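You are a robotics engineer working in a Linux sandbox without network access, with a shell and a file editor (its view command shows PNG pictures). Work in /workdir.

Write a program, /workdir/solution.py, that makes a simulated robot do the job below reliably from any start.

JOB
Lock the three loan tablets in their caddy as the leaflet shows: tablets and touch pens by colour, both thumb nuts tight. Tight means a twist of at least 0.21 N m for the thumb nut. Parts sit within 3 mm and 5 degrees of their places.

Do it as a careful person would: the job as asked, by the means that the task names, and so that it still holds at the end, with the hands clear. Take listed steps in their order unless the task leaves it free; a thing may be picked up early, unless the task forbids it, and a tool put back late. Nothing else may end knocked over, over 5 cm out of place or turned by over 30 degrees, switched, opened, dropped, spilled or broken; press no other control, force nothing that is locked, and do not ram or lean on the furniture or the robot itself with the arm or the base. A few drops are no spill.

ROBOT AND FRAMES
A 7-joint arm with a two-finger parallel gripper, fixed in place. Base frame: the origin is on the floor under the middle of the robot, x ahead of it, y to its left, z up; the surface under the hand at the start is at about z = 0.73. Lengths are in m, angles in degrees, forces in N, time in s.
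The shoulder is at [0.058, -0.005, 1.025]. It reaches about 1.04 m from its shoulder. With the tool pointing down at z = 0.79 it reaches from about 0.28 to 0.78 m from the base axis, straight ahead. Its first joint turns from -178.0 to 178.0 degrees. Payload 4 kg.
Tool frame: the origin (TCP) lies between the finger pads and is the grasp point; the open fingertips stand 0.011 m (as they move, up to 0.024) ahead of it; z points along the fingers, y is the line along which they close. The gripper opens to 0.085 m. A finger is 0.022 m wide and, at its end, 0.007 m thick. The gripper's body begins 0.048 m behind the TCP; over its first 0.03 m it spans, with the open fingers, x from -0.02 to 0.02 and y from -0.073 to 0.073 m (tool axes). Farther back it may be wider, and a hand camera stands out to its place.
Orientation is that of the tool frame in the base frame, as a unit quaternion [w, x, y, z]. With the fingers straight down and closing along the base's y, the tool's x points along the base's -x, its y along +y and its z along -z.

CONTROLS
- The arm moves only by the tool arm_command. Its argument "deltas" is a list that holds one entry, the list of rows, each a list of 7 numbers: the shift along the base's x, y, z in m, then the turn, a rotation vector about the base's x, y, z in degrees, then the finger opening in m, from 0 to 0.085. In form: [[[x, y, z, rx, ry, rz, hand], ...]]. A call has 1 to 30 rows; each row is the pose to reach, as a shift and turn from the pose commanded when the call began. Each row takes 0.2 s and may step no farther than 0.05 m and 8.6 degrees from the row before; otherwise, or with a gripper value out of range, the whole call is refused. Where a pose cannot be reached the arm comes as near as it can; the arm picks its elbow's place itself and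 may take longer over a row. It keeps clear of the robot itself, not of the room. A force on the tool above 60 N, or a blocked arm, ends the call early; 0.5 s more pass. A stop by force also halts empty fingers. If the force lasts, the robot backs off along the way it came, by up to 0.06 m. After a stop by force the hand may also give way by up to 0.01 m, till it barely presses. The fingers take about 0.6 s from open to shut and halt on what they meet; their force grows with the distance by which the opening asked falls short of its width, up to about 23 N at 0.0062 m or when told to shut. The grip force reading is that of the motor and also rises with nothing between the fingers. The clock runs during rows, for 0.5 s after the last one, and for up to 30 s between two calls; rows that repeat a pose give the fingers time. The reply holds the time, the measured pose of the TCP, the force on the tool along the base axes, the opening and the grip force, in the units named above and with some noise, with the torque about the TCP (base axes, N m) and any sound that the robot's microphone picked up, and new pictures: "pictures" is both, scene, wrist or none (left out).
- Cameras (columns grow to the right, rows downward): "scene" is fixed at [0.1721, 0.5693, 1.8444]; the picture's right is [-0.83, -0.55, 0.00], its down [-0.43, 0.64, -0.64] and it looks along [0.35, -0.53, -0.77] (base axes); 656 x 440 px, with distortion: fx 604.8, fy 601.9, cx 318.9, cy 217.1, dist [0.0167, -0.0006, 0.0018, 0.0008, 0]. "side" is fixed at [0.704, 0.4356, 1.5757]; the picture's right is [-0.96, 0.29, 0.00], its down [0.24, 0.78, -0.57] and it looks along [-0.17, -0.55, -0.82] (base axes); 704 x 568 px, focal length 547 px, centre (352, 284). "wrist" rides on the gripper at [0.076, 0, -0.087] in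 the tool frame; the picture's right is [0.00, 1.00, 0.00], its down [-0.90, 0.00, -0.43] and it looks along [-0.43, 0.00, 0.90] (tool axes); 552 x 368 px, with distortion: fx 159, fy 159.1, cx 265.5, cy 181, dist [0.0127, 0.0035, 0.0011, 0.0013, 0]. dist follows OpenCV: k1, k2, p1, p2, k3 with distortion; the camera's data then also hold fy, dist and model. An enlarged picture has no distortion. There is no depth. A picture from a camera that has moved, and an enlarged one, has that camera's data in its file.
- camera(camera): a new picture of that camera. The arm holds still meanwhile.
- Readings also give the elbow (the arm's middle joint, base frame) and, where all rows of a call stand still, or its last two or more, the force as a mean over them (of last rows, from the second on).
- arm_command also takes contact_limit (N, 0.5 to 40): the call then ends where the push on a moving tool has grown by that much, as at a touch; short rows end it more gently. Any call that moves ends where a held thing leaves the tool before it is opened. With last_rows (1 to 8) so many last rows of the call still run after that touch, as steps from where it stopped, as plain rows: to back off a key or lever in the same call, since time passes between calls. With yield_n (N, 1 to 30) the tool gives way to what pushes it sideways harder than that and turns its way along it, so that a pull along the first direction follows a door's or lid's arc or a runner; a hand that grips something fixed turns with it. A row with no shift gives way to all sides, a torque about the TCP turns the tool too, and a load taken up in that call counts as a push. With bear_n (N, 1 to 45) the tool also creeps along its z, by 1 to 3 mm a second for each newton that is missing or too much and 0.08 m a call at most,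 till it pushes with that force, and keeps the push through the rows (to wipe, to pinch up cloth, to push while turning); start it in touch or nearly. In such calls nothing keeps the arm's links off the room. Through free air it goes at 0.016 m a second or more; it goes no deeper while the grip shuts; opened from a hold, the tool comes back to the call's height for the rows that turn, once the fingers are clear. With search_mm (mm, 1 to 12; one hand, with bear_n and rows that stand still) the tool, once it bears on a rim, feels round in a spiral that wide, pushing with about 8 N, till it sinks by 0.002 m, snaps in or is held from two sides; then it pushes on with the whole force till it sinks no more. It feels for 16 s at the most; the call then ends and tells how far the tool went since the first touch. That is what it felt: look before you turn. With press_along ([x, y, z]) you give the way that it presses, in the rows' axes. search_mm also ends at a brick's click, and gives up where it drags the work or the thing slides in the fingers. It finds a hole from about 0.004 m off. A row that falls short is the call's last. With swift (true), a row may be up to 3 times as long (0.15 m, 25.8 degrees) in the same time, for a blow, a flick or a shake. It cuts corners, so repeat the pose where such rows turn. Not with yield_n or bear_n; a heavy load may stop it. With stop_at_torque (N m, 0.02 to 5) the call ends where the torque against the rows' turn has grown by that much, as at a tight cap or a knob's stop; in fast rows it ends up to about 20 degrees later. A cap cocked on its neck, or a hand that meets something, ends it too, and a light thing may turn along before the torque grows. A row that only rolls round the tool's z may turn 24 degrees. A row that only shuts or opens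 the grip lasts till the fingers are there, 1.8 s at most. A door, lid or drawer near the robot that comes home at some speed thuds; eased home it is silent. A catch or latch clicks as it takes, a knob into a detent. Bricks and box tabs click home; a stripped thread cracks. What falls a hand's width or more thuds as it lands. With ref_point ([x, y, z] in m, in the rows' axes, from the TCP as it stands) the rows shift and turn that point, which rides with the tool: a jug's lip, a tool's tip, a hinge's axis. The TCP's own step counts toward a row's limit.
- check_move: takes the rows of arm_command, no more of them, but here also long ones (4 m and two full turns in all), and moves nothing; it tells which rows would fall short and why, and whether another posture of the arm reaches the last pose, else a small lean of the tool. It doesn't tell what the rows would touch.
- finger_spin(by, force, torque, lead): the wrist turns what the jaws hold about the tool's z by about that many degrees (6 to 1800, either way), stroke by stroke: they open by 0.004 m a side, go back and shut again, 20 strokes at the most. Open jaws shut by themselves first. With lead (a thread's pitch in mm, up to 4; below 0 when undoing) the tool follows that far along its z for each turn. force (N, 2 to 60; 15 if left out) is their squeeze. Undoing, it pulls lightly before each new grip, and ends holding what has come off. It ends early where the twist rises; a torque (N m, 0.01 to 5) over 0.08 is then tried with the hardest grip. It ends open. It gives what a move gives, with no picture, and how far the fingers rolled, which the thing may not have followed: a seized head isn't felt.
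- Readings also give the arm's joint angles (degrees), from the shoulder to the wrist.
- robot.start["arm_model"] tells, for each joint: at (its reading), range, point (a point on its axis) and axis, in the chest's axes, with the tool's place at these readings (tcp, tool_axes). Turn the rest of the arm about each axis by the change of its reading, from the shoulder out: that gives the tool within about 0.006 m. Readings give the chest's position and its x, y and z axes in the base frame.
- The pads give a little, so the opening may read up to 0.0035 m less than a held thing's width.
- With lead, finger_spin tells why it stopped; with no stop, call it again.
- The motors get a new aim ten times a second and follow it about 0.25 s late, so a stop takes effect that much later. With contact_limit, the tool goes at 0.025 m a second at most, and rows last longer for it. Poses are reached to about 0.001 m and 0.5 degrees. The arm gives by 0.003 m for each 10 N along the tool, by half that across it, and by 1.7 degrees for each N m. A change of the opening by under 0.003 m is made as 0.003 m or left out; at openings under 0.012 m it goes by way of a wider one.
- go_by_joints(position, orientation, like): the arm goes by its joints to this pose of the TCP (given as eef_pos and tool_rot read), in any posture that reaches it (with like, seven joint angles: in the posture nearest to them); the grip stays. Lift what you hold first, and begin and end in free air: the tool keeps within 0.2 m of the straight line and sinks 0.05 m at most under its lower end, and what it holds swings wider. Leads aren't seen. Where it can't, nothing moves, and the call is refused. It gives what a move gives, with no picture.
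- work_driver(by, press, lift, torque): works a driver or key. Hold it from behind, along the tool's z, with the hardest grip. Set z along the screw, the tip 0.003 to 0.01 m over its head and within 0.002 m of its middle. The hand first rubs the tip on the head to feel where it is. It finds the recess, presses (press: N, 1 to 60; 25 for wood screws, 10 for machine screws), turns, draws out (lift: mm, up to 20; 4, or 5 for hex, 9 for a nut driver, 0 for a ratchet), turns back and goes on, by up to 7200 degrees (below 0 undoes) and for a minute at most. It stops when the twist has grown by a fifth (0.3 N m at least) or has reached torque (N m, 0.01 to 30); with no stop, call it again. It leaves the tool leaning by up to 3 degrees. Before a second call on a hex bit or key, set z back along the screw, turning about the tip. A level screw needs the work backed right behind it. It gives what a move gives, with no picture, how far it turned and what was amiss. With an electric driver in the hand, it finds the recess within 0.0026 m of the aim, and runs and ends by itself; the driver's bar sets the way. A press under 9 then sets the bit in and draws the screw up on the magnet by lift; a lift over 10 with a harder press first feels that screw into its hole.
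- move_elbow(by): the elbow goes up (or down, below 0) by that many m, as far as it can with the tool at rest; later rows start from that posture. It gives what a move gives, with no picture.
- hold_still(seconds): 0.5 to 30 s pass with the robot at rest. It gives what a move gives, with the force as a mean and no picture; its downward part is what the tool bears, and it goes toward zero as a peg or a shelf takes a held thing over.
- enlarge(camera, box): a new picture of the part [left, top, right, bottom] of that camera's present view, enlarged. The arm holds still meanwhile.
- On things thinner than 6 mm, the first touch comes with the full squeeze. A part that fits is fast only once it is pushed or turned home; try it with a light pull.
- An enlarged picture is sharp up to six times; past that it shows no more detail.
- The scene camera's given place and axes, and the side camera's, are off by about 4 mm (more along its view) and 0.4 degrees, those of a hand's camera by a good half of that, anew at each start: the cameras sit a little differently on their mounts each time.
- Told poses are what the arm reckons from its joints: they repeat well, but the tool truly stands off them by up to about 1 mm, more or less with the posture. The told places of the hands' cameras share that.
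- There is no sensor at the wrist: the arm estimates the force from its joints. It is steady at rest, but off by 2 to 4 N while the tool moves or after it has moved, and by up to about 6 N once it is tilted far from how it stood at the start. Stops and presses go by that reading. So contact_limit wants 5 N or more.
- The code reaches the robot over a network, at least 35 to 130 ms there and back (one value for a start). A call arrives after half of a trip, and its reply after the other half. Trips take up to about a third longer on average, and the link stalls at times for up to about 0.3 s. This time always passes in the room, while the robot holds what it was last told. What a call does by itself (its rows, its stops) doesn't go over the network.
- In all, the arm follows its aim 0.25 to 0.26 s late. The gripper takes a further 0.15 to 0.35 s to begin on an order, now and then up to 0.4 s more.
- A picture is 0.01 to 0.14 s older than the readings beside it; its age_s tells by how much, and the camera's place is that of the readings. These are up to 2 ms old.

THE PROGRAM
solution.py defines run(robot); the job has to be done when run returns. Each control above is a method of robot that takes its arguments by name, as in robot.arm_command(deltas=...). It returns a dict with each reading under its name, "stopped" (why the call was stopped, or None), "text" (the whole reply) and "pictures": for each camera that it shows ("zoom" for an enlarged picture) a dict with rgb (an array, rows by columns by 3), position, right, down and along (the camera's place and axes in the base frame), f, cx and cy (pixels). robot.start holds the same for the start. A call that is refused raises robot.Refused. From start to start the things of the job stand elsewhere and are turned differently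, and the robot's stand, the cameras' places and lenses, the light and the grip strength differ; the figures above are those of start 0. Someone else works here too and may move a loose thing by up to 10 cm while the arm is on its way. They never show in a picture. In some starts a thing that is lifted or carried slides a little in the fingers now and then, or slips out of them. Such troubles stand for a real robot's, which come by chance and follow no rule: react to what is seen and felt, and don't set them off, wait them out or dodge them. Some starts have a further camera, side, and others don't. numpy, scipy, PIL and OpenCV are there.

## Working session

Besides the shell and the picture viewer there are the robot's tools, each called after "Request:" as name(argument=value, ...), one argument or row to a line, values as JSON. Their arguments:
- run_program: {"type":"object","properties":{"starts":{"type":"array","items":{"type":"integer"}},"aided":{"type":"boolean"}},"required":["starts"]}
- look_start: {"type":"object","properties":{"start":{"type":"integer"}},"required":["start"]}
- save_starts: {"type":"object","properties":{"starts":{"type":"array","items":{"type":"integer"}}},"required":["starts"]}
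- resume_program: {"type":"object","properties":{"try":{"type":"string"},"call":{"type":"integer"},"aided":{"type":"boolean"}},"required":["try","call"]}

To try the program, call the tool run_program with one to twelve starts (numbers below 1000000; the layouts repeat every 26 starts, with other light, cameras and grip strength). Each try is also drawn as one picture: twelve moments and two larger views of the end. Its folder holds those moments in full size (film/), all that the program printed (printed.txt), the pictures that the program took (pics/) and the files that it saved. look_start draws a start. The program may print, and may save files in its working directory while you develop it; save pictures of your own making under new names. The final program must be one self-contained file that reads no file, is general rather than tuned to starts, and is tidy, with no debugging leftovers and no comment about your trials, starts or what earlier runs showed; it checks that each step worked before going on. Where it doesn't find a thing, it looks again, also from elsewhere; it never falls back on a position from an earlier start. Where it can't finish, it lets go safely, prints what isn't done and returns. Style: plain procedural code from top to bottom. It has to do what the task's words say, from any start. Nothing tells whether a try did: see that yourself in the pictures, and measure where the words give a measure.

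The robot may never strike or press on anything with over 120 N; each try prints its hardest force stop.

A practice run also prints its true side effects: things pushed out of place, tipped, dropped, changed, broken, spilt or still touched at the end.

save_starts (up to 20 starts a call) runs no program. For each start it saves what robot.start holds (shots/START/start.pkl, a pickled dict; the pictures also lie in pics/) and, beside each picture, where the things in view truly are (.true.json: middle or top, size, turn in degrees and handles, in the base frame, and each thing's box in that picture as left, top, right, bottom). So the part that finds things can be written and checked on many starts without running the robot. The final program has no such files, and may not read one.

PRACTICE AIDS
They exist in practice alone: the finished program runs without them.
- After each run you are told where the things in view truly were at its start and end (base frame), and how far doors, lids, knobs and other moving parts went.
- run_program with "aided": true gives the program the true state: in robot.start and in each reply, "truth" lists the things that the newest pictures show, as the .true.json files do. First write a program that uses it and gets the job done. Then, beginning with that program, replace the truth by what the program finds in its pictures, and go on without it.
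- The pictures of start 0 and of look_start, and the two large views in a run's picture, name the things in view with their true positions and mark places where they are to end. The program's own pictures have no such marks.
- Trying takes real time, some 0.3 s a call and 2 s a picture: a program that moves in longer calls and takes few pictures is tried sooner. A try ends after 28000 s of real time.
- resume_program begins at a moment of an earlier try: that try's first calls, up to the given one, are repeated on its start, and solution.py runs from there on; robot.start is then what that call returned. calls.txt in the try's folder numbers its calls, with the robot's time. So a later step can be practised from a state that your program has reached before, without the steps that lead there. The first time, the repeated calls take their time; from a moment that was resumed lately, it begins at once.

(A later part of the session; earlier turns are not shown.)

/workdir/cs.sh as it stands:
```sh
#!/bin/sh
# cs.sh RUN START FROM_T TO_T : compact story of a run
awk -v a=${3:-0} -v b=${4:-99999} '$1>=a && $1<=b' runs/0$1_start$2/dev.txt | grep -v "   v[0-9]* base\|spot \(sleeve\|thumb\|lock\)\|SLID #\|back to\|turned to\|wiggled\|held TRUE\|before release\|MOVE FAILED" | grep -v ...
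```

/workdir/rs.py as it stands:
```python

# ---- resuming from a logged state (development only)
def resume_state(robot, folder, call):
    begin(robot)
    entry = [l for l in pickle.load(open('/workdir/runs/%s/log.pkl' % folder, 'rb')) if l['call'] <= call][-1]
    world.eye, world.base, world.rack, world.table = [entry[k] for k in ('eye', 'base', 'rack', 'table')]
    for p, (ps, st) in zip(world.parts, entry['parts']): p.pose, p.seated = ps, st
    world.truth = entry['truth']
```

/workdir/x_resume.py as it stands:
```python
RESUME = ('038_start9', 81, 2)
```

View /workdir/pics/t.png

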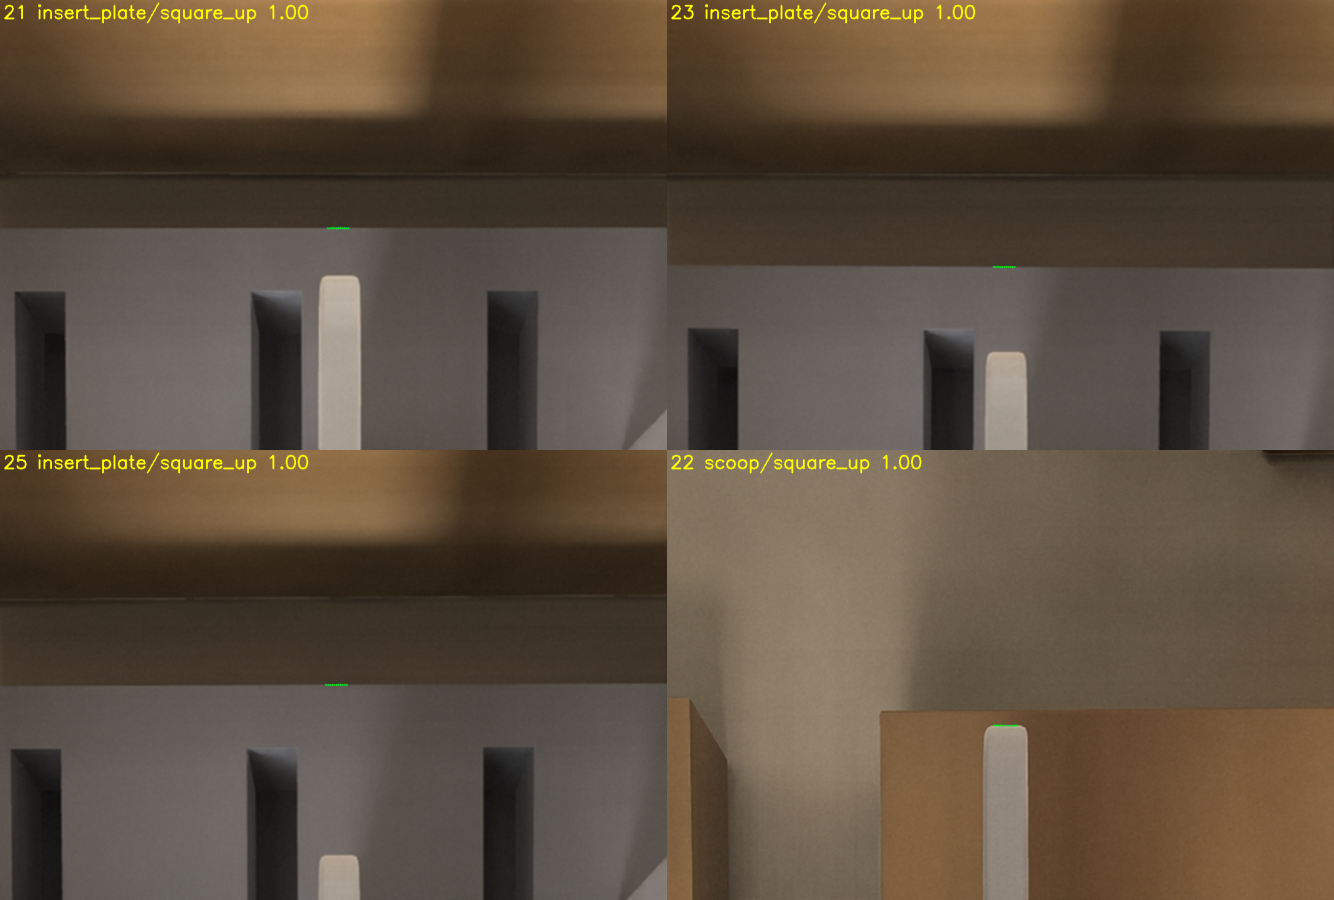

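```bash
cd /workdir && F='v[0-9]* \(sleeve\|lock bar\|thumb nut\)\|lowered\|slot_in'; echo S8; sh cs.sh 55 8 480 1150 | grep -v "$F" | head -32; echo S2;  sh cs.sh 55 2 1000 1900 | grep -v "$F" | head -30
```

```text
S8
 484.2 taken gap 0.0084 hold [-0. 0. -0.1] F 25.5 call 187
 492.4 FALL divider call 190 [-19.9 68.5 211.5]
 492.4 PRINT divider: the arm was stopped on its way (the held thing left the tool)
 529.2 v49 spot stray [([-7, 80, 29], 0.59), ([-7, 80, 29], 0.59), ([-7, 80, 29], 0.59)] cpu 14.6
 555.9 v53 stray divider [-7.6 80.2 29.2] axis [ 0.6 57.3 -1. ] 0.87 0.75 TRUE [ 0.1 -0.4 -1.3] tilt 90
 555.9 PRESS (([-8.4, 60.9, 57.2]), -73, (29.0)) to [ -7.1 125.2 29.2] 0
 579.4 SLID TO [ -5.4 121.8 29.8] cpu 1.4
 596.1 v57 stray divider [ -6.6 122.9 32.6] axis [-1.6 56.9 6.7] 0.23 0.23 TRUE [ -0.4 0.8 -18.2] tilt 90
 620.9 v63 spot stray [([-5, 105, 29], 0.68), ([-5, 105, 29], 0.68), ([-5, 105, 29], 0.68)] cpu 12.7
 646.0 v67 stray divider [ -6. 105.3 29.7] axis [-0. 57.3 0.2] 0.89 0.80 TRUE [-0.5 0.1 -0.5] tilt 90
 646.0 PRESS (([-5.3, 67.5, 57.2]), -73, (20.0)) to [ -6. 135.3 29.7] 0
 668.5 SLID TO [ -3.8 131.9 30. ] cpu 1.8
 685.7 v71 stray divider [ -5.7 145. 18.8] axis [ 1.6 52.4 -23.1] 0.21 0.19 TRUE [ 1.1 6.3 -41.1] tilt 90
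 710.2 v77 spot stray [([-5, 105, 29], 0.71), ([-5, 105, 29], 0.71), ([-5, 105, 29], 0.71)] cpu 12.1
 734.6 v81 stray divider [ -6. 105.3 29.6] axis [ 0. 57.3 0.4] 0.88 0.79 TRUE [ 0.5 -0.1 -0.4] tilt 90
 734.6 PRESS (([-5.2, 67.5, 56.9]), -73, (20.0)) to [ -6. 135.3 29.6] 0
 757.1 SLID TO [ -3.9 131.3 30. ] cpu 1.7
 773.8 v85 stray divider [ -5.8 145. 18.9] axis [ 1.8 52.4 -23. ] 0.24 0.22 TRUE [ 1.3 6.4 -41.1] tilt 90
 798.0 v91 spot stray [([-5, 105, 29], 0.7), ([-5, 105, 29], 0.7), ([-5, 105, 29], 0.7)] cpu 11.6
 822.0 v95 stray divider [ -5.8 105.4 29.6] axis [ 0. 57.3 -0.1] 0.89 0.81 TRUE [ 0.3 -0.1 -0.5] tilt 90
 822.0 PRESS (([-5.1, 67.6, 57.2]), -73, (20.0)) to [ -5.8 135.4 29.6] 0
 843.4 SLID TO [ -3.5 130.9 29.7] cpu 1.1
 860.1 v99 stray divider [ -5.6 145.4 18.2] axis [ 1.5 52.2 -23.5] 0.22 0.20 TRUE [ 0.9 6.2 -41.6] tilt 90
 884.1 v105 spot stray [([-5, 105, 29], 0.68), ([-5, 105, 29], 0.68), ([-5, 105, 29], 0.68)] cpu 12.2
 908.7 v109 stray divider [ -5.7 105.4 29.8] axis [ 0. 57.3 -0.5] 0.89 0.80 TRUE [ 0.3 0.2 -0.6] tilt 90
 908.7 PRESS (([-5. , 67.7, 57.7]), -73, (20.0)) to [ -5.7 135.4 29.8] 0
 931.1 SLID TO [ -3.6 131.6 29.7] cpu 1.7
 947.8 v113 stray divider [ -5.5 144.6 18.8] axis [ 2.5 52.4 -23. ] 0.22 0.20 TRUE [ 1.4 6.1 -40.7] tilt 90
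 966.5 v119 stray divider [ 10.7 -309.9 42.4] axis [-9.7 8.7 55.8] 0.15 0.08 TRUE [ 2.2 38.7 -0.1] tilt 0
 966.5 INSTALL tablet pink [ 0. 40.] call 374
 972.2 v123 tablet [ 0. -0.2 0. -0.1] 0.94 TRUE [-0.5 -0.4 -0.3] tilt 0
 972.2 grip (16, 0.03, 0, 0) 0 0 ease 4.0
S2
1030.3 after release TRUE [-1.5 -0.6 -0.8] tilt 0
1032.2 v89 divider [-0.2 0. 0. 0.1] 1.00 TRUE [-1.1 -0.6 -0.8] tilt 0
1032.2 INSTALL divider None [ 0. 20.] call 299
1038.4 v90 divider [ 0.2 0.2 0. -0. ] 1.00 TRUE [-1. -0.4 -0.8] tilt 0
1038.4 grip (8, 0.021, -0.018, -18) 0 0 ease 3.8
1045.2 v91 divider [-0. 0.2 0. 0. ] 0.69 TRUE [-1. -0.6 -0.8] tilt 0
1051.6 taken gap 0.0085 hold [-0. 0. -0.3] F 21.3 call 307
1059.5 FALL divider call 310 [-19.4 68.5 212. ]
1059.5 PRINT divider: the arm was stopped on its way (the held thing left the tool)
1095.8 v95 spot stray [([-13, 85, 29], 0.62), ([-13, 85, 29], 0.61), ([-13, 85, 29], 0.6)] cpu 14.0
1122.0 v99 stray divider [-13.7 84.9 29.9] axis [ 1. 57.3 -1.3] 0.83 0.73 TRUE [-0. 0.2 -0.3] tilt 90
1162.2 PRESS (([ 0.4, 61. , 57.9]), -93, (20.0)) to [-32.9 130.2 29.9] 0
1189.7 SLID TO [-30.5 127.2 29.8] cpu 2.7
1207.7 v105 stray divider [-23.1 127.9 30.5] axis [-0.3 57.3 0.4] 0.21 0.21 TRUE [ -0.7 0.7 -22.3] tilt 90
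1231.2 v111 spot stray [([-23, 105, 29], 0.69), ([-23, 105, 29], 0.69), ([-23, 105, 29], 0.68)] cpu 13.0
1256.4 v115 stray divider [-23.2 105.9 30. ] axis [-0.1 57.3 -1.7] 0.79 0.72 TRUE [-0.5 0.3 -0.3] tilt 90
1256.4 PRESS (([50.9, 68.4, 58.6]), -64, (20.0)) to [-43.2 120.9 30. ] 0
1280.2 SLID TO [-40.9 118.8 28.8] cpu 3.3
1296.9 v119 stray divider [-41. 118.9 35.5] axis [-1.4 56.1 11.5] 0.14 0.14 TRUE [ 11.9 3.4 -14.6] tilt 90
1320.9 v125 spot stray [([-27, 106, 29], 0.7), ([-27, 106, 29], 0.69), ([-27, 106, 29], 0.69)] cpu 15.5
1348.5 v129 stray divider [-27.9 105.7 29.8] axis [-0.1 57.3 -1. ] 0.66 0.60 TRUE [-0.8 0.1 -0.1] tilt 90
1348.5 PRESS (([-28. , 63.4, 57.2]), 89, (-10.0)) to [-27.9 120.7 29.8] 0
1367.2 SLID TO [-25.9 118.1 29.4] cpu 1.3
1382.3 v133 stray divider [-28. 113.9 30.1] axis [-0. 57.3 -0.4] 0.30 0.30 TRUE [-0.7 0.5 -8.4] tilt 90
1406.2 v139 spot stray [([-27, 106, 29], 0.71), ([-27, 106, 29], 0.71), ([-27, 106, 29], 0.7)] cpu 14.6
1432.8 v143 stray divider [-28. 106. 29.6] axis [-0. 57.3 -1.8] 0.80 0.73 TRUE [-0.7 -0.1 -0.4] tilt 90
1432.8 PRESS (([-28.1, 63.8, 57.5]), 89, (-10.0)) to [-28. 121. 29.6] 0
1451.3 SLID TO [-26.4 119. 29.2] cpu 1.2
1466.5 v147 stray divider [-28.3 114.5 30. ] axis [-0.5 57.3 0.3] 0.25 0.25 TRUE [-0.5 0.3 -8.9] tilt 90
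1490.4 v153 spot stray [([-28, 106, 29], 0.68), ([-28, 106, 29], 0.68), ([-28, 106, 29], 0.68)] cpu 14.6
```

```bash
cd /workdir && ls && wc -l src/*.py && cat build.sh res.sh cs.sh
```

```text
__pycache__
build.sh
col.py
cs.sh
dev.py
e1.py
e2.py
e3.py
ed1.py
ev.sh
geo1.py
geo2.py
geo3.py
geo4.py
lay.py
lg.sh
lib0.py
lv.py
mk.sh
off.py
p.py
pics
res.sh
rs.py
runs
shots
solution.py
src
src_024
src_0705
src_0830
src_0900
start0
stn.py
stn2.py
stn_boxes.txt
stop1.py
stop2.py
sub.py
t1.py
t10.py
t11.py
t13.py
t2.py
t24.py
t3.py
t4.py
t5.py
t6.py
t7.py
t8.py
t9.py
tb.py
tbar.py
te.py
tend.py
tgeo.py
tile.py
tl.py
tnut.py
tplan.py
track.py
tri.py
ts.py
tseat.py
tseat2.py
tstray.py
x.py
x005.npy
x009.npy
x2.py
x_edges.py
x_resume.py
x_scoop.py
xdrop.py
xfall.py
  149 src/a_head.py
   92 src/b_solids.py
  230 src/c_vision.py
   87 src/d_models.py
  165 src/e_motion.py
  239 src/f_find.py
  209 src/f_stray.py
  338 src/g_steps.py
  157 src/g_tumbled.py
  161 src/h_run.py
 1827 total
#!/bin/sh
# build.sh [extra files]: joins src/*.py (and dev files) into solution.py
cd /workdir && cat src/[a-z]_*.py "$@" > solution.py && python3 -m py_compile solution.py && wc -l solution.py
#!/bin/sh
# res.sh folder call index [file]: builds a program that installs one part from a resumed moment
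echo "RESUME = ('$1', $2, $3)" > /workdir/x_resume.py
sh /workdir/build.sh dev.py rs.py x_resume.py ${4:-x.py}
#!/bin/sh
# cs.sh RUN START FROM_T TO_T : compact story of a run
awk -v a=${3:-0} -v b=${4:-99999} '$1>=a && $1<=b' runs/0$1_start$2/dev.txt | grep -v "   v[0-9]* base\|spot \(sleeve\|thumb\|lock\)\|SLID #\|back to\|turned to\|wiggled\|held TRUE\|before release\|MOVE FAILED" | grep -v "v[0-9]* \(divider\|tablet\|touch pen\|sleeve\|lock bar\|thumb nut\) \[.*\] 0\.[0-5]" | sed 's/np.float64//g; s/0000000000[0-9]*//g; s/the commanded pose.*//; s/array//; s/  */ /g' | cut -c1-${5:-150}
```

```bash
cd /workdir && cat src/a_head.py src/b_solids.py src/c_vision.py
```

```text
"""Locks the three loan tablets in their caddy, in the leaflet's order.

Dividers, tablets, touch pens, sleeves, lock bar, thumb nuts: each part is found with the hand
camera, gripped in a way that keeps the hand clear of its neighbours, lowered into its place by
feel and checked in a picture.  Lengths are in metres, angles in degrees, poses are 4 x 4 matrices.
"""
from contextlib import suppress
from functools import lru_cache
from itertools import chain, product
from types import SimpleNamespace as Record

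import cv2
import numpy as np
from numpy.linalg import inv, norm
from scipy.optimize import least_squares
from scipy.spatial.transform import Rotation

# The robot.
SHOULDER = np.array([0.06, 0.0, 1.025])
UPPER_ARM, FOREARM, HAND = 0.4208, 0.3143, 0.3095
FINGERTIP = 0.0232                      # how far the nearly shut fingers end ahead of the TCP
PAD = 0.011                             # half the width of a finger
WIDE = 0.085
# A finger's outline: distance back from its tip, thickness, half width.
FINGER = np.array([[0.000, 0.007, 0.011], [0.010, 0.008, 0.011], [0.013, 0.013, 0.012],
                   [0.034, 0.015, 0.0135], [0.039, 0.023, 0.0195], [0.050, 0.031, 0.0195],
                   [0.088, 0.061, 0.0195], [0.104, 0.061, 0.0195]])

# The table and the caddy.  The caddy's frame lies in the middle of its slots, on its top face,
# with x along the slots, away from the pen holes.
TABLE = 0.730
BASE_HEIGHT = 0.026
SLOT_DEPTH = 0.020
COLOUR_ROWS = {"pink": 0.04, "teal": 0.0, "yellow": -0.04}
DIVIDER_ROWS = (-0.06, 0.06, -0.02, 0.02)
PEN_HOLES = -0.128
POST_ROWS = (-0.088, 0.088)
POST_SHOULDER, POST_TOP = 0.084, 0.143
PITCH, THREAD = 0.00125, 0.007          # a nut goes down this far in one turn, and in all
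TIGHT = 0.28                            # the twist (N m) that a nut is to bear: 0.21 and a margin
CLEAR = TABLE + BASE_HEIGHT + POST_TOP + 0.022      # whatever is above this height passes over everything

# The rack.  Its frame lies on the table under the middle tablet, with y towards the dividers.
RACK_FLOOR, RACK_TOP = 0.004, 0.0273
RACK_NEAR, RACK_LEFT = -0.1165, 0.1565    # its end towards the robot and its side towards the pens
KIT_RADIUS = 0.55                       # what lies farther from the rack belongs to other kits
DRAW_OUT = 0.035                        # a part that has risen this far is out of its slot
RACK_TABLETS = (0.0325, 0.0, -0.0325)
RACK_DIVIDERS = (0.1457, 0.1187, 0.0917, 0.0647)
RACK_PENS = ((0.025, 0.2045), (0.065, 0.2045), (0.105, 0.2045))

# The parts.  A part's frame lies in the middle of its underside.  Each kind has its size, the turns
# at which it can be gripped, the finger opening to take it with, how deep and how far off its middle
# it may be gripped (best first), how far it goes down after meeting its slot or post, and how much of
# that way may be left when it stops, as it may have slid down in the fingers.
ANY_TURN = tuple(range(0, 360, 15))
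DIVIDER = Record(name="divider", size=(0.160, 0.004, 0.085), corner=0.013, turns=(0, 180), opening=0.012,
                 depths=(0.026, 0.021, 0.015, 0.009), offsets=(0, -0.006, -0.012, -0.018), leans=(0, -7, 7, -14, 14, -18, 18),
                 entry=SLOT_DEPTH, slack=0.003)
TABLET = Record(name="tablet", size=(0.213, 0.007, 0.138), corner=0.008, turns=(0, 180), opening=0.016,
                depths=(0.030, 0.024, 0.018), offsets=(0,), leans=(0,), entry=SLOT_DEPTH, slack=0.003)
PEN = Record(name="touch pen", size=(0.009, 0.009, 0.110), turns=ANY_TURN, opening=0.017,
             depths=(0.028, 0.020, 0.014, 0.010), offsets=(0, -0.004), leans=(0,), entry=SLOT_DEPTH, slack=0.015)
SLEEVE = Record(name="sleeve", size=(0.018, 0.018, 0.036), turns=ANY_TURN, opening=0.028,
                depths=(0.022, 0.015, 0.010), offsets=(0, -0.004, -0.008), leans=(0,), entry=0.059, slack=0.018)
BAR = Record(name="lock bar", size=(0.204, 0.024, 0.012), turns=(0, 180), opening=0.034,
             depths=(0.0095,), offsets=(0, -0.01, 0.01, -0.02, 0.02, -0.03, 0.03), leans=(0, -4, 4, -8, 8),
             entry=0.023, slack=0.003)
NUT = Record(name="thumb nut", size=(0.030, 0.030, 0.014), turns=ANY_TURN, opening=0.040,
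             depths=(0.0115,), offsets=(0,), leans=(0,), entry=0.011, slack=0.0015)
PLATES = (DIVIDER, TABLET)
PEN_TIP = 0.0135                        # the length of a pen's dark cone
NUT_HUB, NUT_WHEEL = 0.004, 0.009       # the height of the hub under a nut's wheel, and that of the wheel's middle

# Weights on the logarithms of red, green and blue whose sum is higher inside an edge than outside it.
# Those of the colours add up to nought, so that shadows make no edge.
TONES = {"dark": (-0.33, -0.34, -0.33), "light": (0.33, 0.34, 0.33), "pink": (0.5, -1.0, 0.5),
         "teal": (-1.0, 0.6, 0.4), "yellow": (0.3, 0.7, -1.0), "red": (1.0, -0.7, -0.3),
         "wood": (1.0, 0.0, -1.0), "grey": (-1.0, 0.0, 1.0),
         "pale": (-0.8, 0.2, 1.2)}

# What the program knows about the robot and the room; run() fills it.
world = Record()


class Setback(Exception):
    """A step did not work out; the message says what was seen or felt."""


class Lost(Setback):
    """A part was not found anywhere."""


# ------------------------------------------------------------------------------------------- poses

def pose(x=0.0, y=0.0, z=0.0, yaw=0.0, pitch=0.0, roll=0.0):
    angles = np.radians([yaw, pitch, roll])
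    (sy, sp, sr), (cy, cp, cr) = np.sin(angles).tolist(), np.cos(angles).tolist()
    return np.array([[cy * cp, cy * sp * sr - sy * cr, cy * sp * cr + sy * sr, x],
                     [sy * cp, sy * sp * sr + cy * cr, sy * sp * cr - cy * sr, y],
                     [-sp, cp * sr, cp * cr, z],
                     [0, 0, 0, 1]])


def apply(frame, points):
    return np.asarray(points) @ frame[:3, :3].T + frame[:3, 3]


def shifted(frame, shift):
    moved = frame.copy()
    moved[:3, 3] += shift
    return moved


def raised(frame, height):
    return shifted(frame, [0, 0, height])


def wrap(angle):
    return (angle + 180) % 360 - 180


def heading(frame):
    """The turn of a frame about the vertical; for the tool, the side on which its camera is."""
    side = frame[:2, 1] * np.sign(frame[2, 2])
    return np.degrees(np.arctan2(-side[0], side[1]))


def upright(frame):
    return frame[2, 2] > np.cos(np.radians(4))


def bearing(point):
    return np.degrees(np.arctan2(point[1] - SHOULDER[1], point[0] - SHOULDER[0]))


def radius(point):
    return norm(point[:2] - SHOULDER[:2])


def direction(angle):
    return np.array([np.cos(np.radians(angle)), np.sin(np.radians(angle)), 0.0])


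def tool_down(yaw, tilt=0.0, lean=0.0):
    """The tool pointing down, tilted to point towards its camera's side and leaned across its jaws."""
    return pose(yaw=yaw, roll=lean) @ pose(pitch=-tilt, roll=180)


# ------------------------------------------------------------------------------------------ solids
# A solid is (frame, low corners, high corners): one or more boxes in one frame.

def gripper_boxes(opening, with_camera=True):
    """The gripper in the tool's frame, its fingers cut into slices."""
    tip = FINGERTIP - 1.7 * opening ** 2
    boxes = [(-0.02, -0.043, -0.08, 0.02, 0.043, -0.062), (-0.038, -0.045, -0.2, 0.038, 0.045, -0.08)]
    if with_camera:
        boxes.append((0.03, -0.03, -0.13, 0.1, 0.03, -0.075))
    for back in np.arange(0, FINGER[-1, 0], 0.004):
        thickness, half = (np.interp(back, FINGER[:, 0], FINGER[:, column]) for column in (1, 2))
        inner = opening / 2 * np.interp(back, (0.05, 0.09), (1, 0.3))
        boxes += [(-half, inner, tip - back - 0.004, half, inner + thickness, tip - back),
                  (-half, -inner - thickness, tip - back - 0.004, half, -inner, tip - back)]
    return np.array(boxes)[:, :3], np.array(boxes)[:, 3:]


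@lru_cache
def gripper_points(opening):
    """Points on the front faces of the gripper's boxes, and on the edges of the long ones."""
    points = []
    for low, high in zip(*gripper_boxes(opening)):
        xs, ys, zs = (np.linspace(end, start, int((end - start) / 0.008 + 1.9)) for start, end in zip(low, high))
        points += [*product(xs, ys, zs[:1]), *product(xs[[0, -1]], ys[[0, -1]], zs[1:-1])]
    return np.array(points)


def block(frame, size):
    return frame, np.array(size) * [-0.5, -0.5, 0], np.array(size) * [0.5, 0.5, 1]


def corners(frame, size):
    return apply(frame, np.array(list(product((-0.5, 0.5), (-0.5, 0.5), (0, 1)))) * size)


def middle_of(kind, frame):
    return apply(frame, (0, 0, kind.size[2] / 2))


def furniture():
    """The rack, the pen holder, the shelf behind them and the two leaning leaflets."""
    if world.rack is None:
        return []
    return [(world.rack, [RACK_NEAR, -0.05, 0], [-RACK_NEAR, RACK_LEFT, RACK_TOP]),
            (world.rack, [0.005, 0.19, 0], [0.125, 0.22, 0.03]),
            (world.rack, [0.175, -1, 0], [0.45, 0.09, 0.08]),
            (world.rack @ pose(0.18, 0, 0.08, pitch=25), [0, -1, 0], [0.15, 0.045, 0.36]),
            (world.rack @ pose(pitch=25), [0, 0.285, 0], [0.2, 0.7, 0.36])]


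def caddy(base):
    """The base with its posts."""
    solids = [block(base @ pose(-0.014, 0, -BASE_HEIGHT), (0.264, 0.208, BASE_HEIGHT))]
    for row in POST_ROWS:
        solids += [block(base @ pose(0, row), (0.015, 0.015, POST_SHOULDER)), block(base @ pose(0, row), (0.008, 0.008, POST_TOP))]
    return solids


def place_of(part):
    return world.base @ part.seat if part.seated else part.pose


def surroundings(but=None):
    """Everything known to stand in the room, except one part."""
    known = [part for part in world.parts if part is not but and part is not world.held and place_of(part) is not None]
    return furniture() + ([] if world.base is None else caddy(world.base)) + [block(place_of(part), part.kind.size) for part in known]


def blockers(view, but=None):
    """Everything that may hide something from the hand camera."""
    held = [] if world.held is None else [block(view.tool @ inv(world.hold), world.held.kind.size)]
    return [*surroundings(but), *held, (view.tool, *gripper_boxes(world.gap, with_camera=False))]


def clearance(points, solids):
    """The least distance from the points to the solids."""
    least = np.inf
    for frame, low, high in solids:
        local = frame[:3, :3].T @ (points - frame[:3, 3]).T
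        outside = np.maximum(np.maximum(np.array(low)[:, None] - local, local - np.array(high)[:, None]), 0)
        least = min(least, (outside * outside).sum(0).min())
    return np.sqrt(least)


def ground(point):
    """The height of what is under a point: the rack, the caddy's base or the table."""
    for solid, height in ((furniture()[0], RACK_TOP), (caddy(world.base)[0], BASE_HEIGHT)):
        if clearance(np.array([[*point[:2], world.table + 0.01]]), [solid]) == 0:
            return world.table + height
    return world.table


# ---------------------------------------------------------------------------------------- pictures

# Where the hand camera sits on the tool by design; its axes are right, down and along.
CAMERA_MOUNT = pose(0.0757, 0, -0.0871, pitch=-25.47) @ pose(yaw=90)


def told_camera(picture):
    frame = np.eye(4)
    axes = np.array([picture["right"], picture["down"], picture["along"]]).T
    frame[:3, :3] = Rotation.from_matrix(axes).as_matrix()
    frame[:3, 3] = picture["position"]
    return frame


def lens_of(picture):
    return np.array([[picture["f"], 0, picture["cx"]], [0, picture.get("fy", picture["f"]), picture["cy"]], [0, 0, 1]])


def as_view(picture):
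    """A picture in linear light, with its lens and the pose of the tool that took it."""
    tool = shifted(told_camera(picture) @ inv(CAMERA_MOUNT), -world.camera_bias)
    light = (np.asarray(picture["rgb"], np.float32) / 255) ** 2.2
    return Record(light=cv2.GaussianBlur(light, (0, 0), 0.8), lens=lens_of(picture), tool=tool)


def seen_from(view, frame):
    """The place of a view's camera in a frame."""
    return (inv(frame) @ view.tool @ world.eye)[:3, 3]


def project(view, points, eye=None):
    local = apply(inv(view.tool @ (world.eye if eye is None else eye)), points) @ view.lens.T
    return local[:, :2] / np.maximum(local[:, 2:], 1e-3)


def enlarged_view(box):
    return as_view(world.robot.enlarge(camera="wrist", box=[int(value) for value in box])["pictures"]["zoom"])


def take_view(points, margin=0.012):
    """An enlarged picture of the hand camera that shows these points and a margin around them."""
    size = np.array(world.picture_size)
    around = np.vstack([np.atleast_2d(points) + margin * direction(angle) for angle in (0, 90, 180, 270)])
    pixels = np.clip(project(Record(tool=world.tool, lens=world.lens), around), 0, size)
    low, high = pixels.min(0), pixels.max(0)
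    half = size / 2 * np.clip(((high - low) / size).max(), 1 / 6, 0.9)
    middle = np.clip((low + high) / 2, half + 1, size - half - 1)
    return enlarged_view((*(middle - half), *(middle + half)))


def colour_maps(view):
    """For each colour of the job, how much each pixel looks like it; "dark" is a log brightness."""
    red, green, blue = np.log(view.light + 0.002).transpose(2, 0, 1)
    warm, cool = red - green, blue - green
    maps = {"pink": np.minimum(np.minimum(warm - 0.55, 1.7 - warm), cool + 0.02), "teal": -0.5 - warm,
            "yellow": np.minimum(-1.3 - cool, warm - 0.12), "red": np.minimum(warm - 1.4, 0.2 - cool)}
    maps = {name: np.clip(0.5 + value / 0.2, 0, 1) for name, value in maps.items()}
    maps["dark"] = -np.maximum(np.maximum(red, green), blue) / 1.5
    return maps


def sample(view, image, points):
    columns, rows = project(view, points).astype(np.float32).T[:, None]
    return cv2.remap(image, columns, rows, cv2.INTER_LINEAR)[0]


def colour_share(view, colour, points):
    return float(sample(view, colour_maps(view)[colour], points).mean())


def spot(view, patches, yaws, least):
    """Rough poses on the table, best first, of a thing made of patches that stand out in colour.

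    A patch is (its possible colours, its middle on the thing, its length, its width)."""
    step, maps = 0.002, colour_maps(view)
    camera = view.tool @ world.eye
    height, width = view.light.shape[:2]
    rays = np.array([[column, row, 1] for column in (0, width) for row in (0, height)]) @ (camera[:3, :3] @ inv(view.lens)).T
    corners = camera[:3, 3] + rays * ((TABLE - camera[2, 3]) / np.minimum(rays[:, 2], -0.3))[:, None]
    middle = corners.mean(0)
    half = int(min(norm(corners - middle, axis=1).max(), 0.5) / step)
    found = []
    for yaw in yaws:
        grid = pose(*middle[:2], world.table, yaw) @ pose(-half * step, -half * step)
        score = np.inf
        for colours, place, length, breadth in patches:
            plane = (inv(camera) @ grid @ pose(*place))[:3, [0, 1, 3]] * [step, step, 1]
            boxes = [tuple(2 * int((side + more) / step / 2) + 1 for side in (length, breadth))
                     for more in (-0.002, 0.002, 0.012)]
            best = -np.inf
            for colour in colours:
                top = cv2.warpPerspective(maps[colour], view.lens @ plane, (2 * half, 2 * half),
                                          flags=cv2.INTER_LINEAR | cv2.WARP_INVERSE_MAP, borderMode=cv2.BORDER_REPLICATE)
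                core, inner, outer = (cv2.boxFilter(top, -1, box, normalize=False) for box in boxes)
                areas = np.prod(boxes, axis=1)
                best = np.maximum(best, core / areas[0] - (outer - inner) / (areas[2] - areas[1]))
            score = np.minimum(score, best).astype(np.float32)
        peaks = (score > least) & (score == cv2.dilate(score, np.ones((11, 11))))
        found += [(score[row, column], grid @ pose(column * step, row * step)) for row, column in np.argwhere(peaks)]
    poses = []
    for _, frame in sorted(found, key=lambda item: -item[0]):
        if all(norm(frame[:3, 3] - other[:3, 3]) > 0.02 or abs(wrap(heading(frame) - heading(other))) > 30 for other in poses):
            poses.append(frame)
    return poses


# ------------------------------------------------------------------------------------ edge fitting
# An outline is an array with one row for each point of an edge: the point, the edge's direction,
# the direction out of the shape, and the tone.

def line(start, end, tone, spacing=0.004):
    """A level edge with its shape on the left."""
    start, end = np.array(start, float), np.array(end, float)
    along = (end - start) / norm(end - start)
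    count = max(3, int(norm(end - start) / spacing))
    return np.array([[*(start + (end - start) * (index + 0.5) / count), *along, along[1], -along[0], 0, *TONES[tone]]
                     for index in range(count)])


def strip(x, y, z, length, width, tone, corner=0.002):
    """The four edges of a level rectangle, short of its corners."""
    ahead, side, end = length / 2, width / 2, max(0.2 * width, width / 2 - corner)
    return np.vstack([line((x - ahead + corner, y - side, z), (x + ahead - corner, y - side, z), tone),
                      line((x + ahead - corner, y + side, z), (x - ahead + corner, y + side, z), tone),
                      line((x + ahead, y - end, z), (x + ahead, y + end, z), tone),
                      line((x - ahead, y + end, z), (x - ahead, y - end, z), tone)])


def circle(x, y, z, diameter, tone):
    return np.array([[*([x, y, z] + direction(angle) * diameter / 2), *direction(angle + 90), *direction(angle), *TONES[tone]]
                     for angle in range(0, 360, 10)])


def placed(frame, outline):
    turn = frame[:3, :3].T
    return np.hstack([apply(frame, outline[:, :3]), outline[:, 3:6] @ turn, outline[:, 6:9] @ turn, outline[:, 9:]])


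def first_hit(view, points, solids):
    """For the ray from the camera to each point, the share of the way at which it meets the first solid."""
    least = np.full(len(points), np.inf)
    for frame, low, high in solids:
        origin = seen_from(view, frame)
        rays = (apply(inv(frame), points) - origin + 1e-9)[:, None]
        first, second = (np.atleast_2d(low) - origin) / rays, (np.atleast_2d(high) - origin) / rays
        enter, leave = np.minimum(first, second).max(2), np.maximum(first, second).min(2)
        least = np.minimum(least, np.where((enter < leave) & (enter > 0), enter, np.inf).min(1))
    return least


def in_sight(view, points, solids):
    """Which of the points lie in the picture with none of the solids before them."""
    pixels = project(view, points)
    inside = ((pixels > 4) & (pixels < np.array(view.light.shape[1::-1]) - 5)).all(1)
    return inside & (first_hit(view, points, solids) > 0.985)


def find_edges(view, outline, frame, reach):
    """For the points of an outline, the clearest edge of their tone within reach, where there is one."""
    points, along, out = np.hsplit(placed(frame, outline)[:, :9], 3)
    pixels = project(view, points)
    along, out = (project(view, points + 1e-4 * way) - pixels for way in (along, out))
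    across = along[:, ::-1] * [1, -1] / norm(along, axis=1)[:, None]
    scale = (across * out).sum(1) / 1e-4
    across, scale = across * np.sign(scale)[:, None], np.maximum(abs(scale), 200)
    rows = np.arange(len(points))

    def sides(offsets):
        """The colours just inside and just outside of each offset."""
        samples = [cv2.remap(view.light, (pixels[:, None] + (offsets + shift)[..., None] * across[:, None]).astype(np.float32),
                             None, cv2.INTER_CUBIC, borderMode=cv2.BORDER_REPLICATE) for shift in (-0.9, -0.4, 0.4, 0.9)]
        return np.maximum(samples[0] + samples[1], 0) / 2, np.maximum(samples[2] + samples[3], 0) / 2

    # The edge is picked by its tone, and then pinned down where the light changes fastest.
    offsets = np.linspace(-1, 1, 41) * (reach * scale[:, None] + 1.5)
    inside, outside = sides(offsets)
    contrast = (np.log((inside + 0.01) / (outside + 0.01)) * outline[:, None, 9:]).sum(2)
    peak = contrast.argmax(1)
    clear = (contrast[rows, peak] > 0.035) & (peak > 0) & (peak < 40)
    offsets = offsets[rows, peak][:, None] + np.linspace(-2, 2, 41)
    inside, outside = sides(offsets)
    step = ((inside - outside) * (inside - outside)[:, 20:21]).sum(2)
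    offset = offsets[rows, step.argmax(1)]
    return Record(view=view, points=outline[clear, :3], pixels=(pixels + offset[:, None] * across)[clear],
                  across=(across / scale[:, None])[clear])


def misfit(edges, frame, eye=None):
    """How far, in the room, each point lies beside the edge that was found for it."""
    return ((project(edges.view, apply(frame, edges.points), eye) - edges.pixels) * edges.across).sum(1)


def nudge(change):
    return pose(*change[:3], yaw=change[5], pitch=change[4], roll=change[3])


def solve(misfits, spread, reach):
    """The change of parameters, each likely within its spread, that brings most misfits to nought."""
    spread = np.array(spread, float)
    free = np.flatnonzero(spread)

    def change(values):
        return np.bincount(free, values, len(spread)) * spread

    def residuals(values):
        errors = misfits(change(values)) / (reach / 4)
        return np.concatenate([np.sign(errors) * np.sqrt(np.log1p(errors ** 2)), values])

    return change(least_squares(residuals, np.zeros(len(free)), max_nfev=15).x)


def fit(view, outline, frame, spread, solids=(), reach=0.004):
    """Moves a pose until its outline lies on the picture's edges.

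    The spread tells how far the pose may be off along and about its own axes.  The result tells the
    share of the visible outline that fits, and the support: the share of the whole outline."""
    for scope in np.minimum(reach, (reach, max(reach / 2, 0.002), 0.0015, 0.0008)):
        visible = outline[in_sight(view, apply(frame, outline[:, :3]), solids)]
        if len(visible) < 10:
            return Record(pose=frame, share=0.0, support=0.0, edges=None)
        edges = find_edges(view, visible, frame, scope)
        frame = frame @ nudge(solve(lambda change: misfit(edges, frame @ nudge(change)), spread, scope))
    count = (abs(misfit(edges, frame)) < np.maximum(0.0005, 0.7 * norm(edges.across, axis=1))).sum()
    return Record(pose=frame, share=count / max(len(visible), 0.04 * len(outline)), support=count / len(outline), edges=edges)


def best_fit(fits):
    return max(fits, key=lambda found: found.support, default=Record(pose=None, share=0.0, support=0.0))
```

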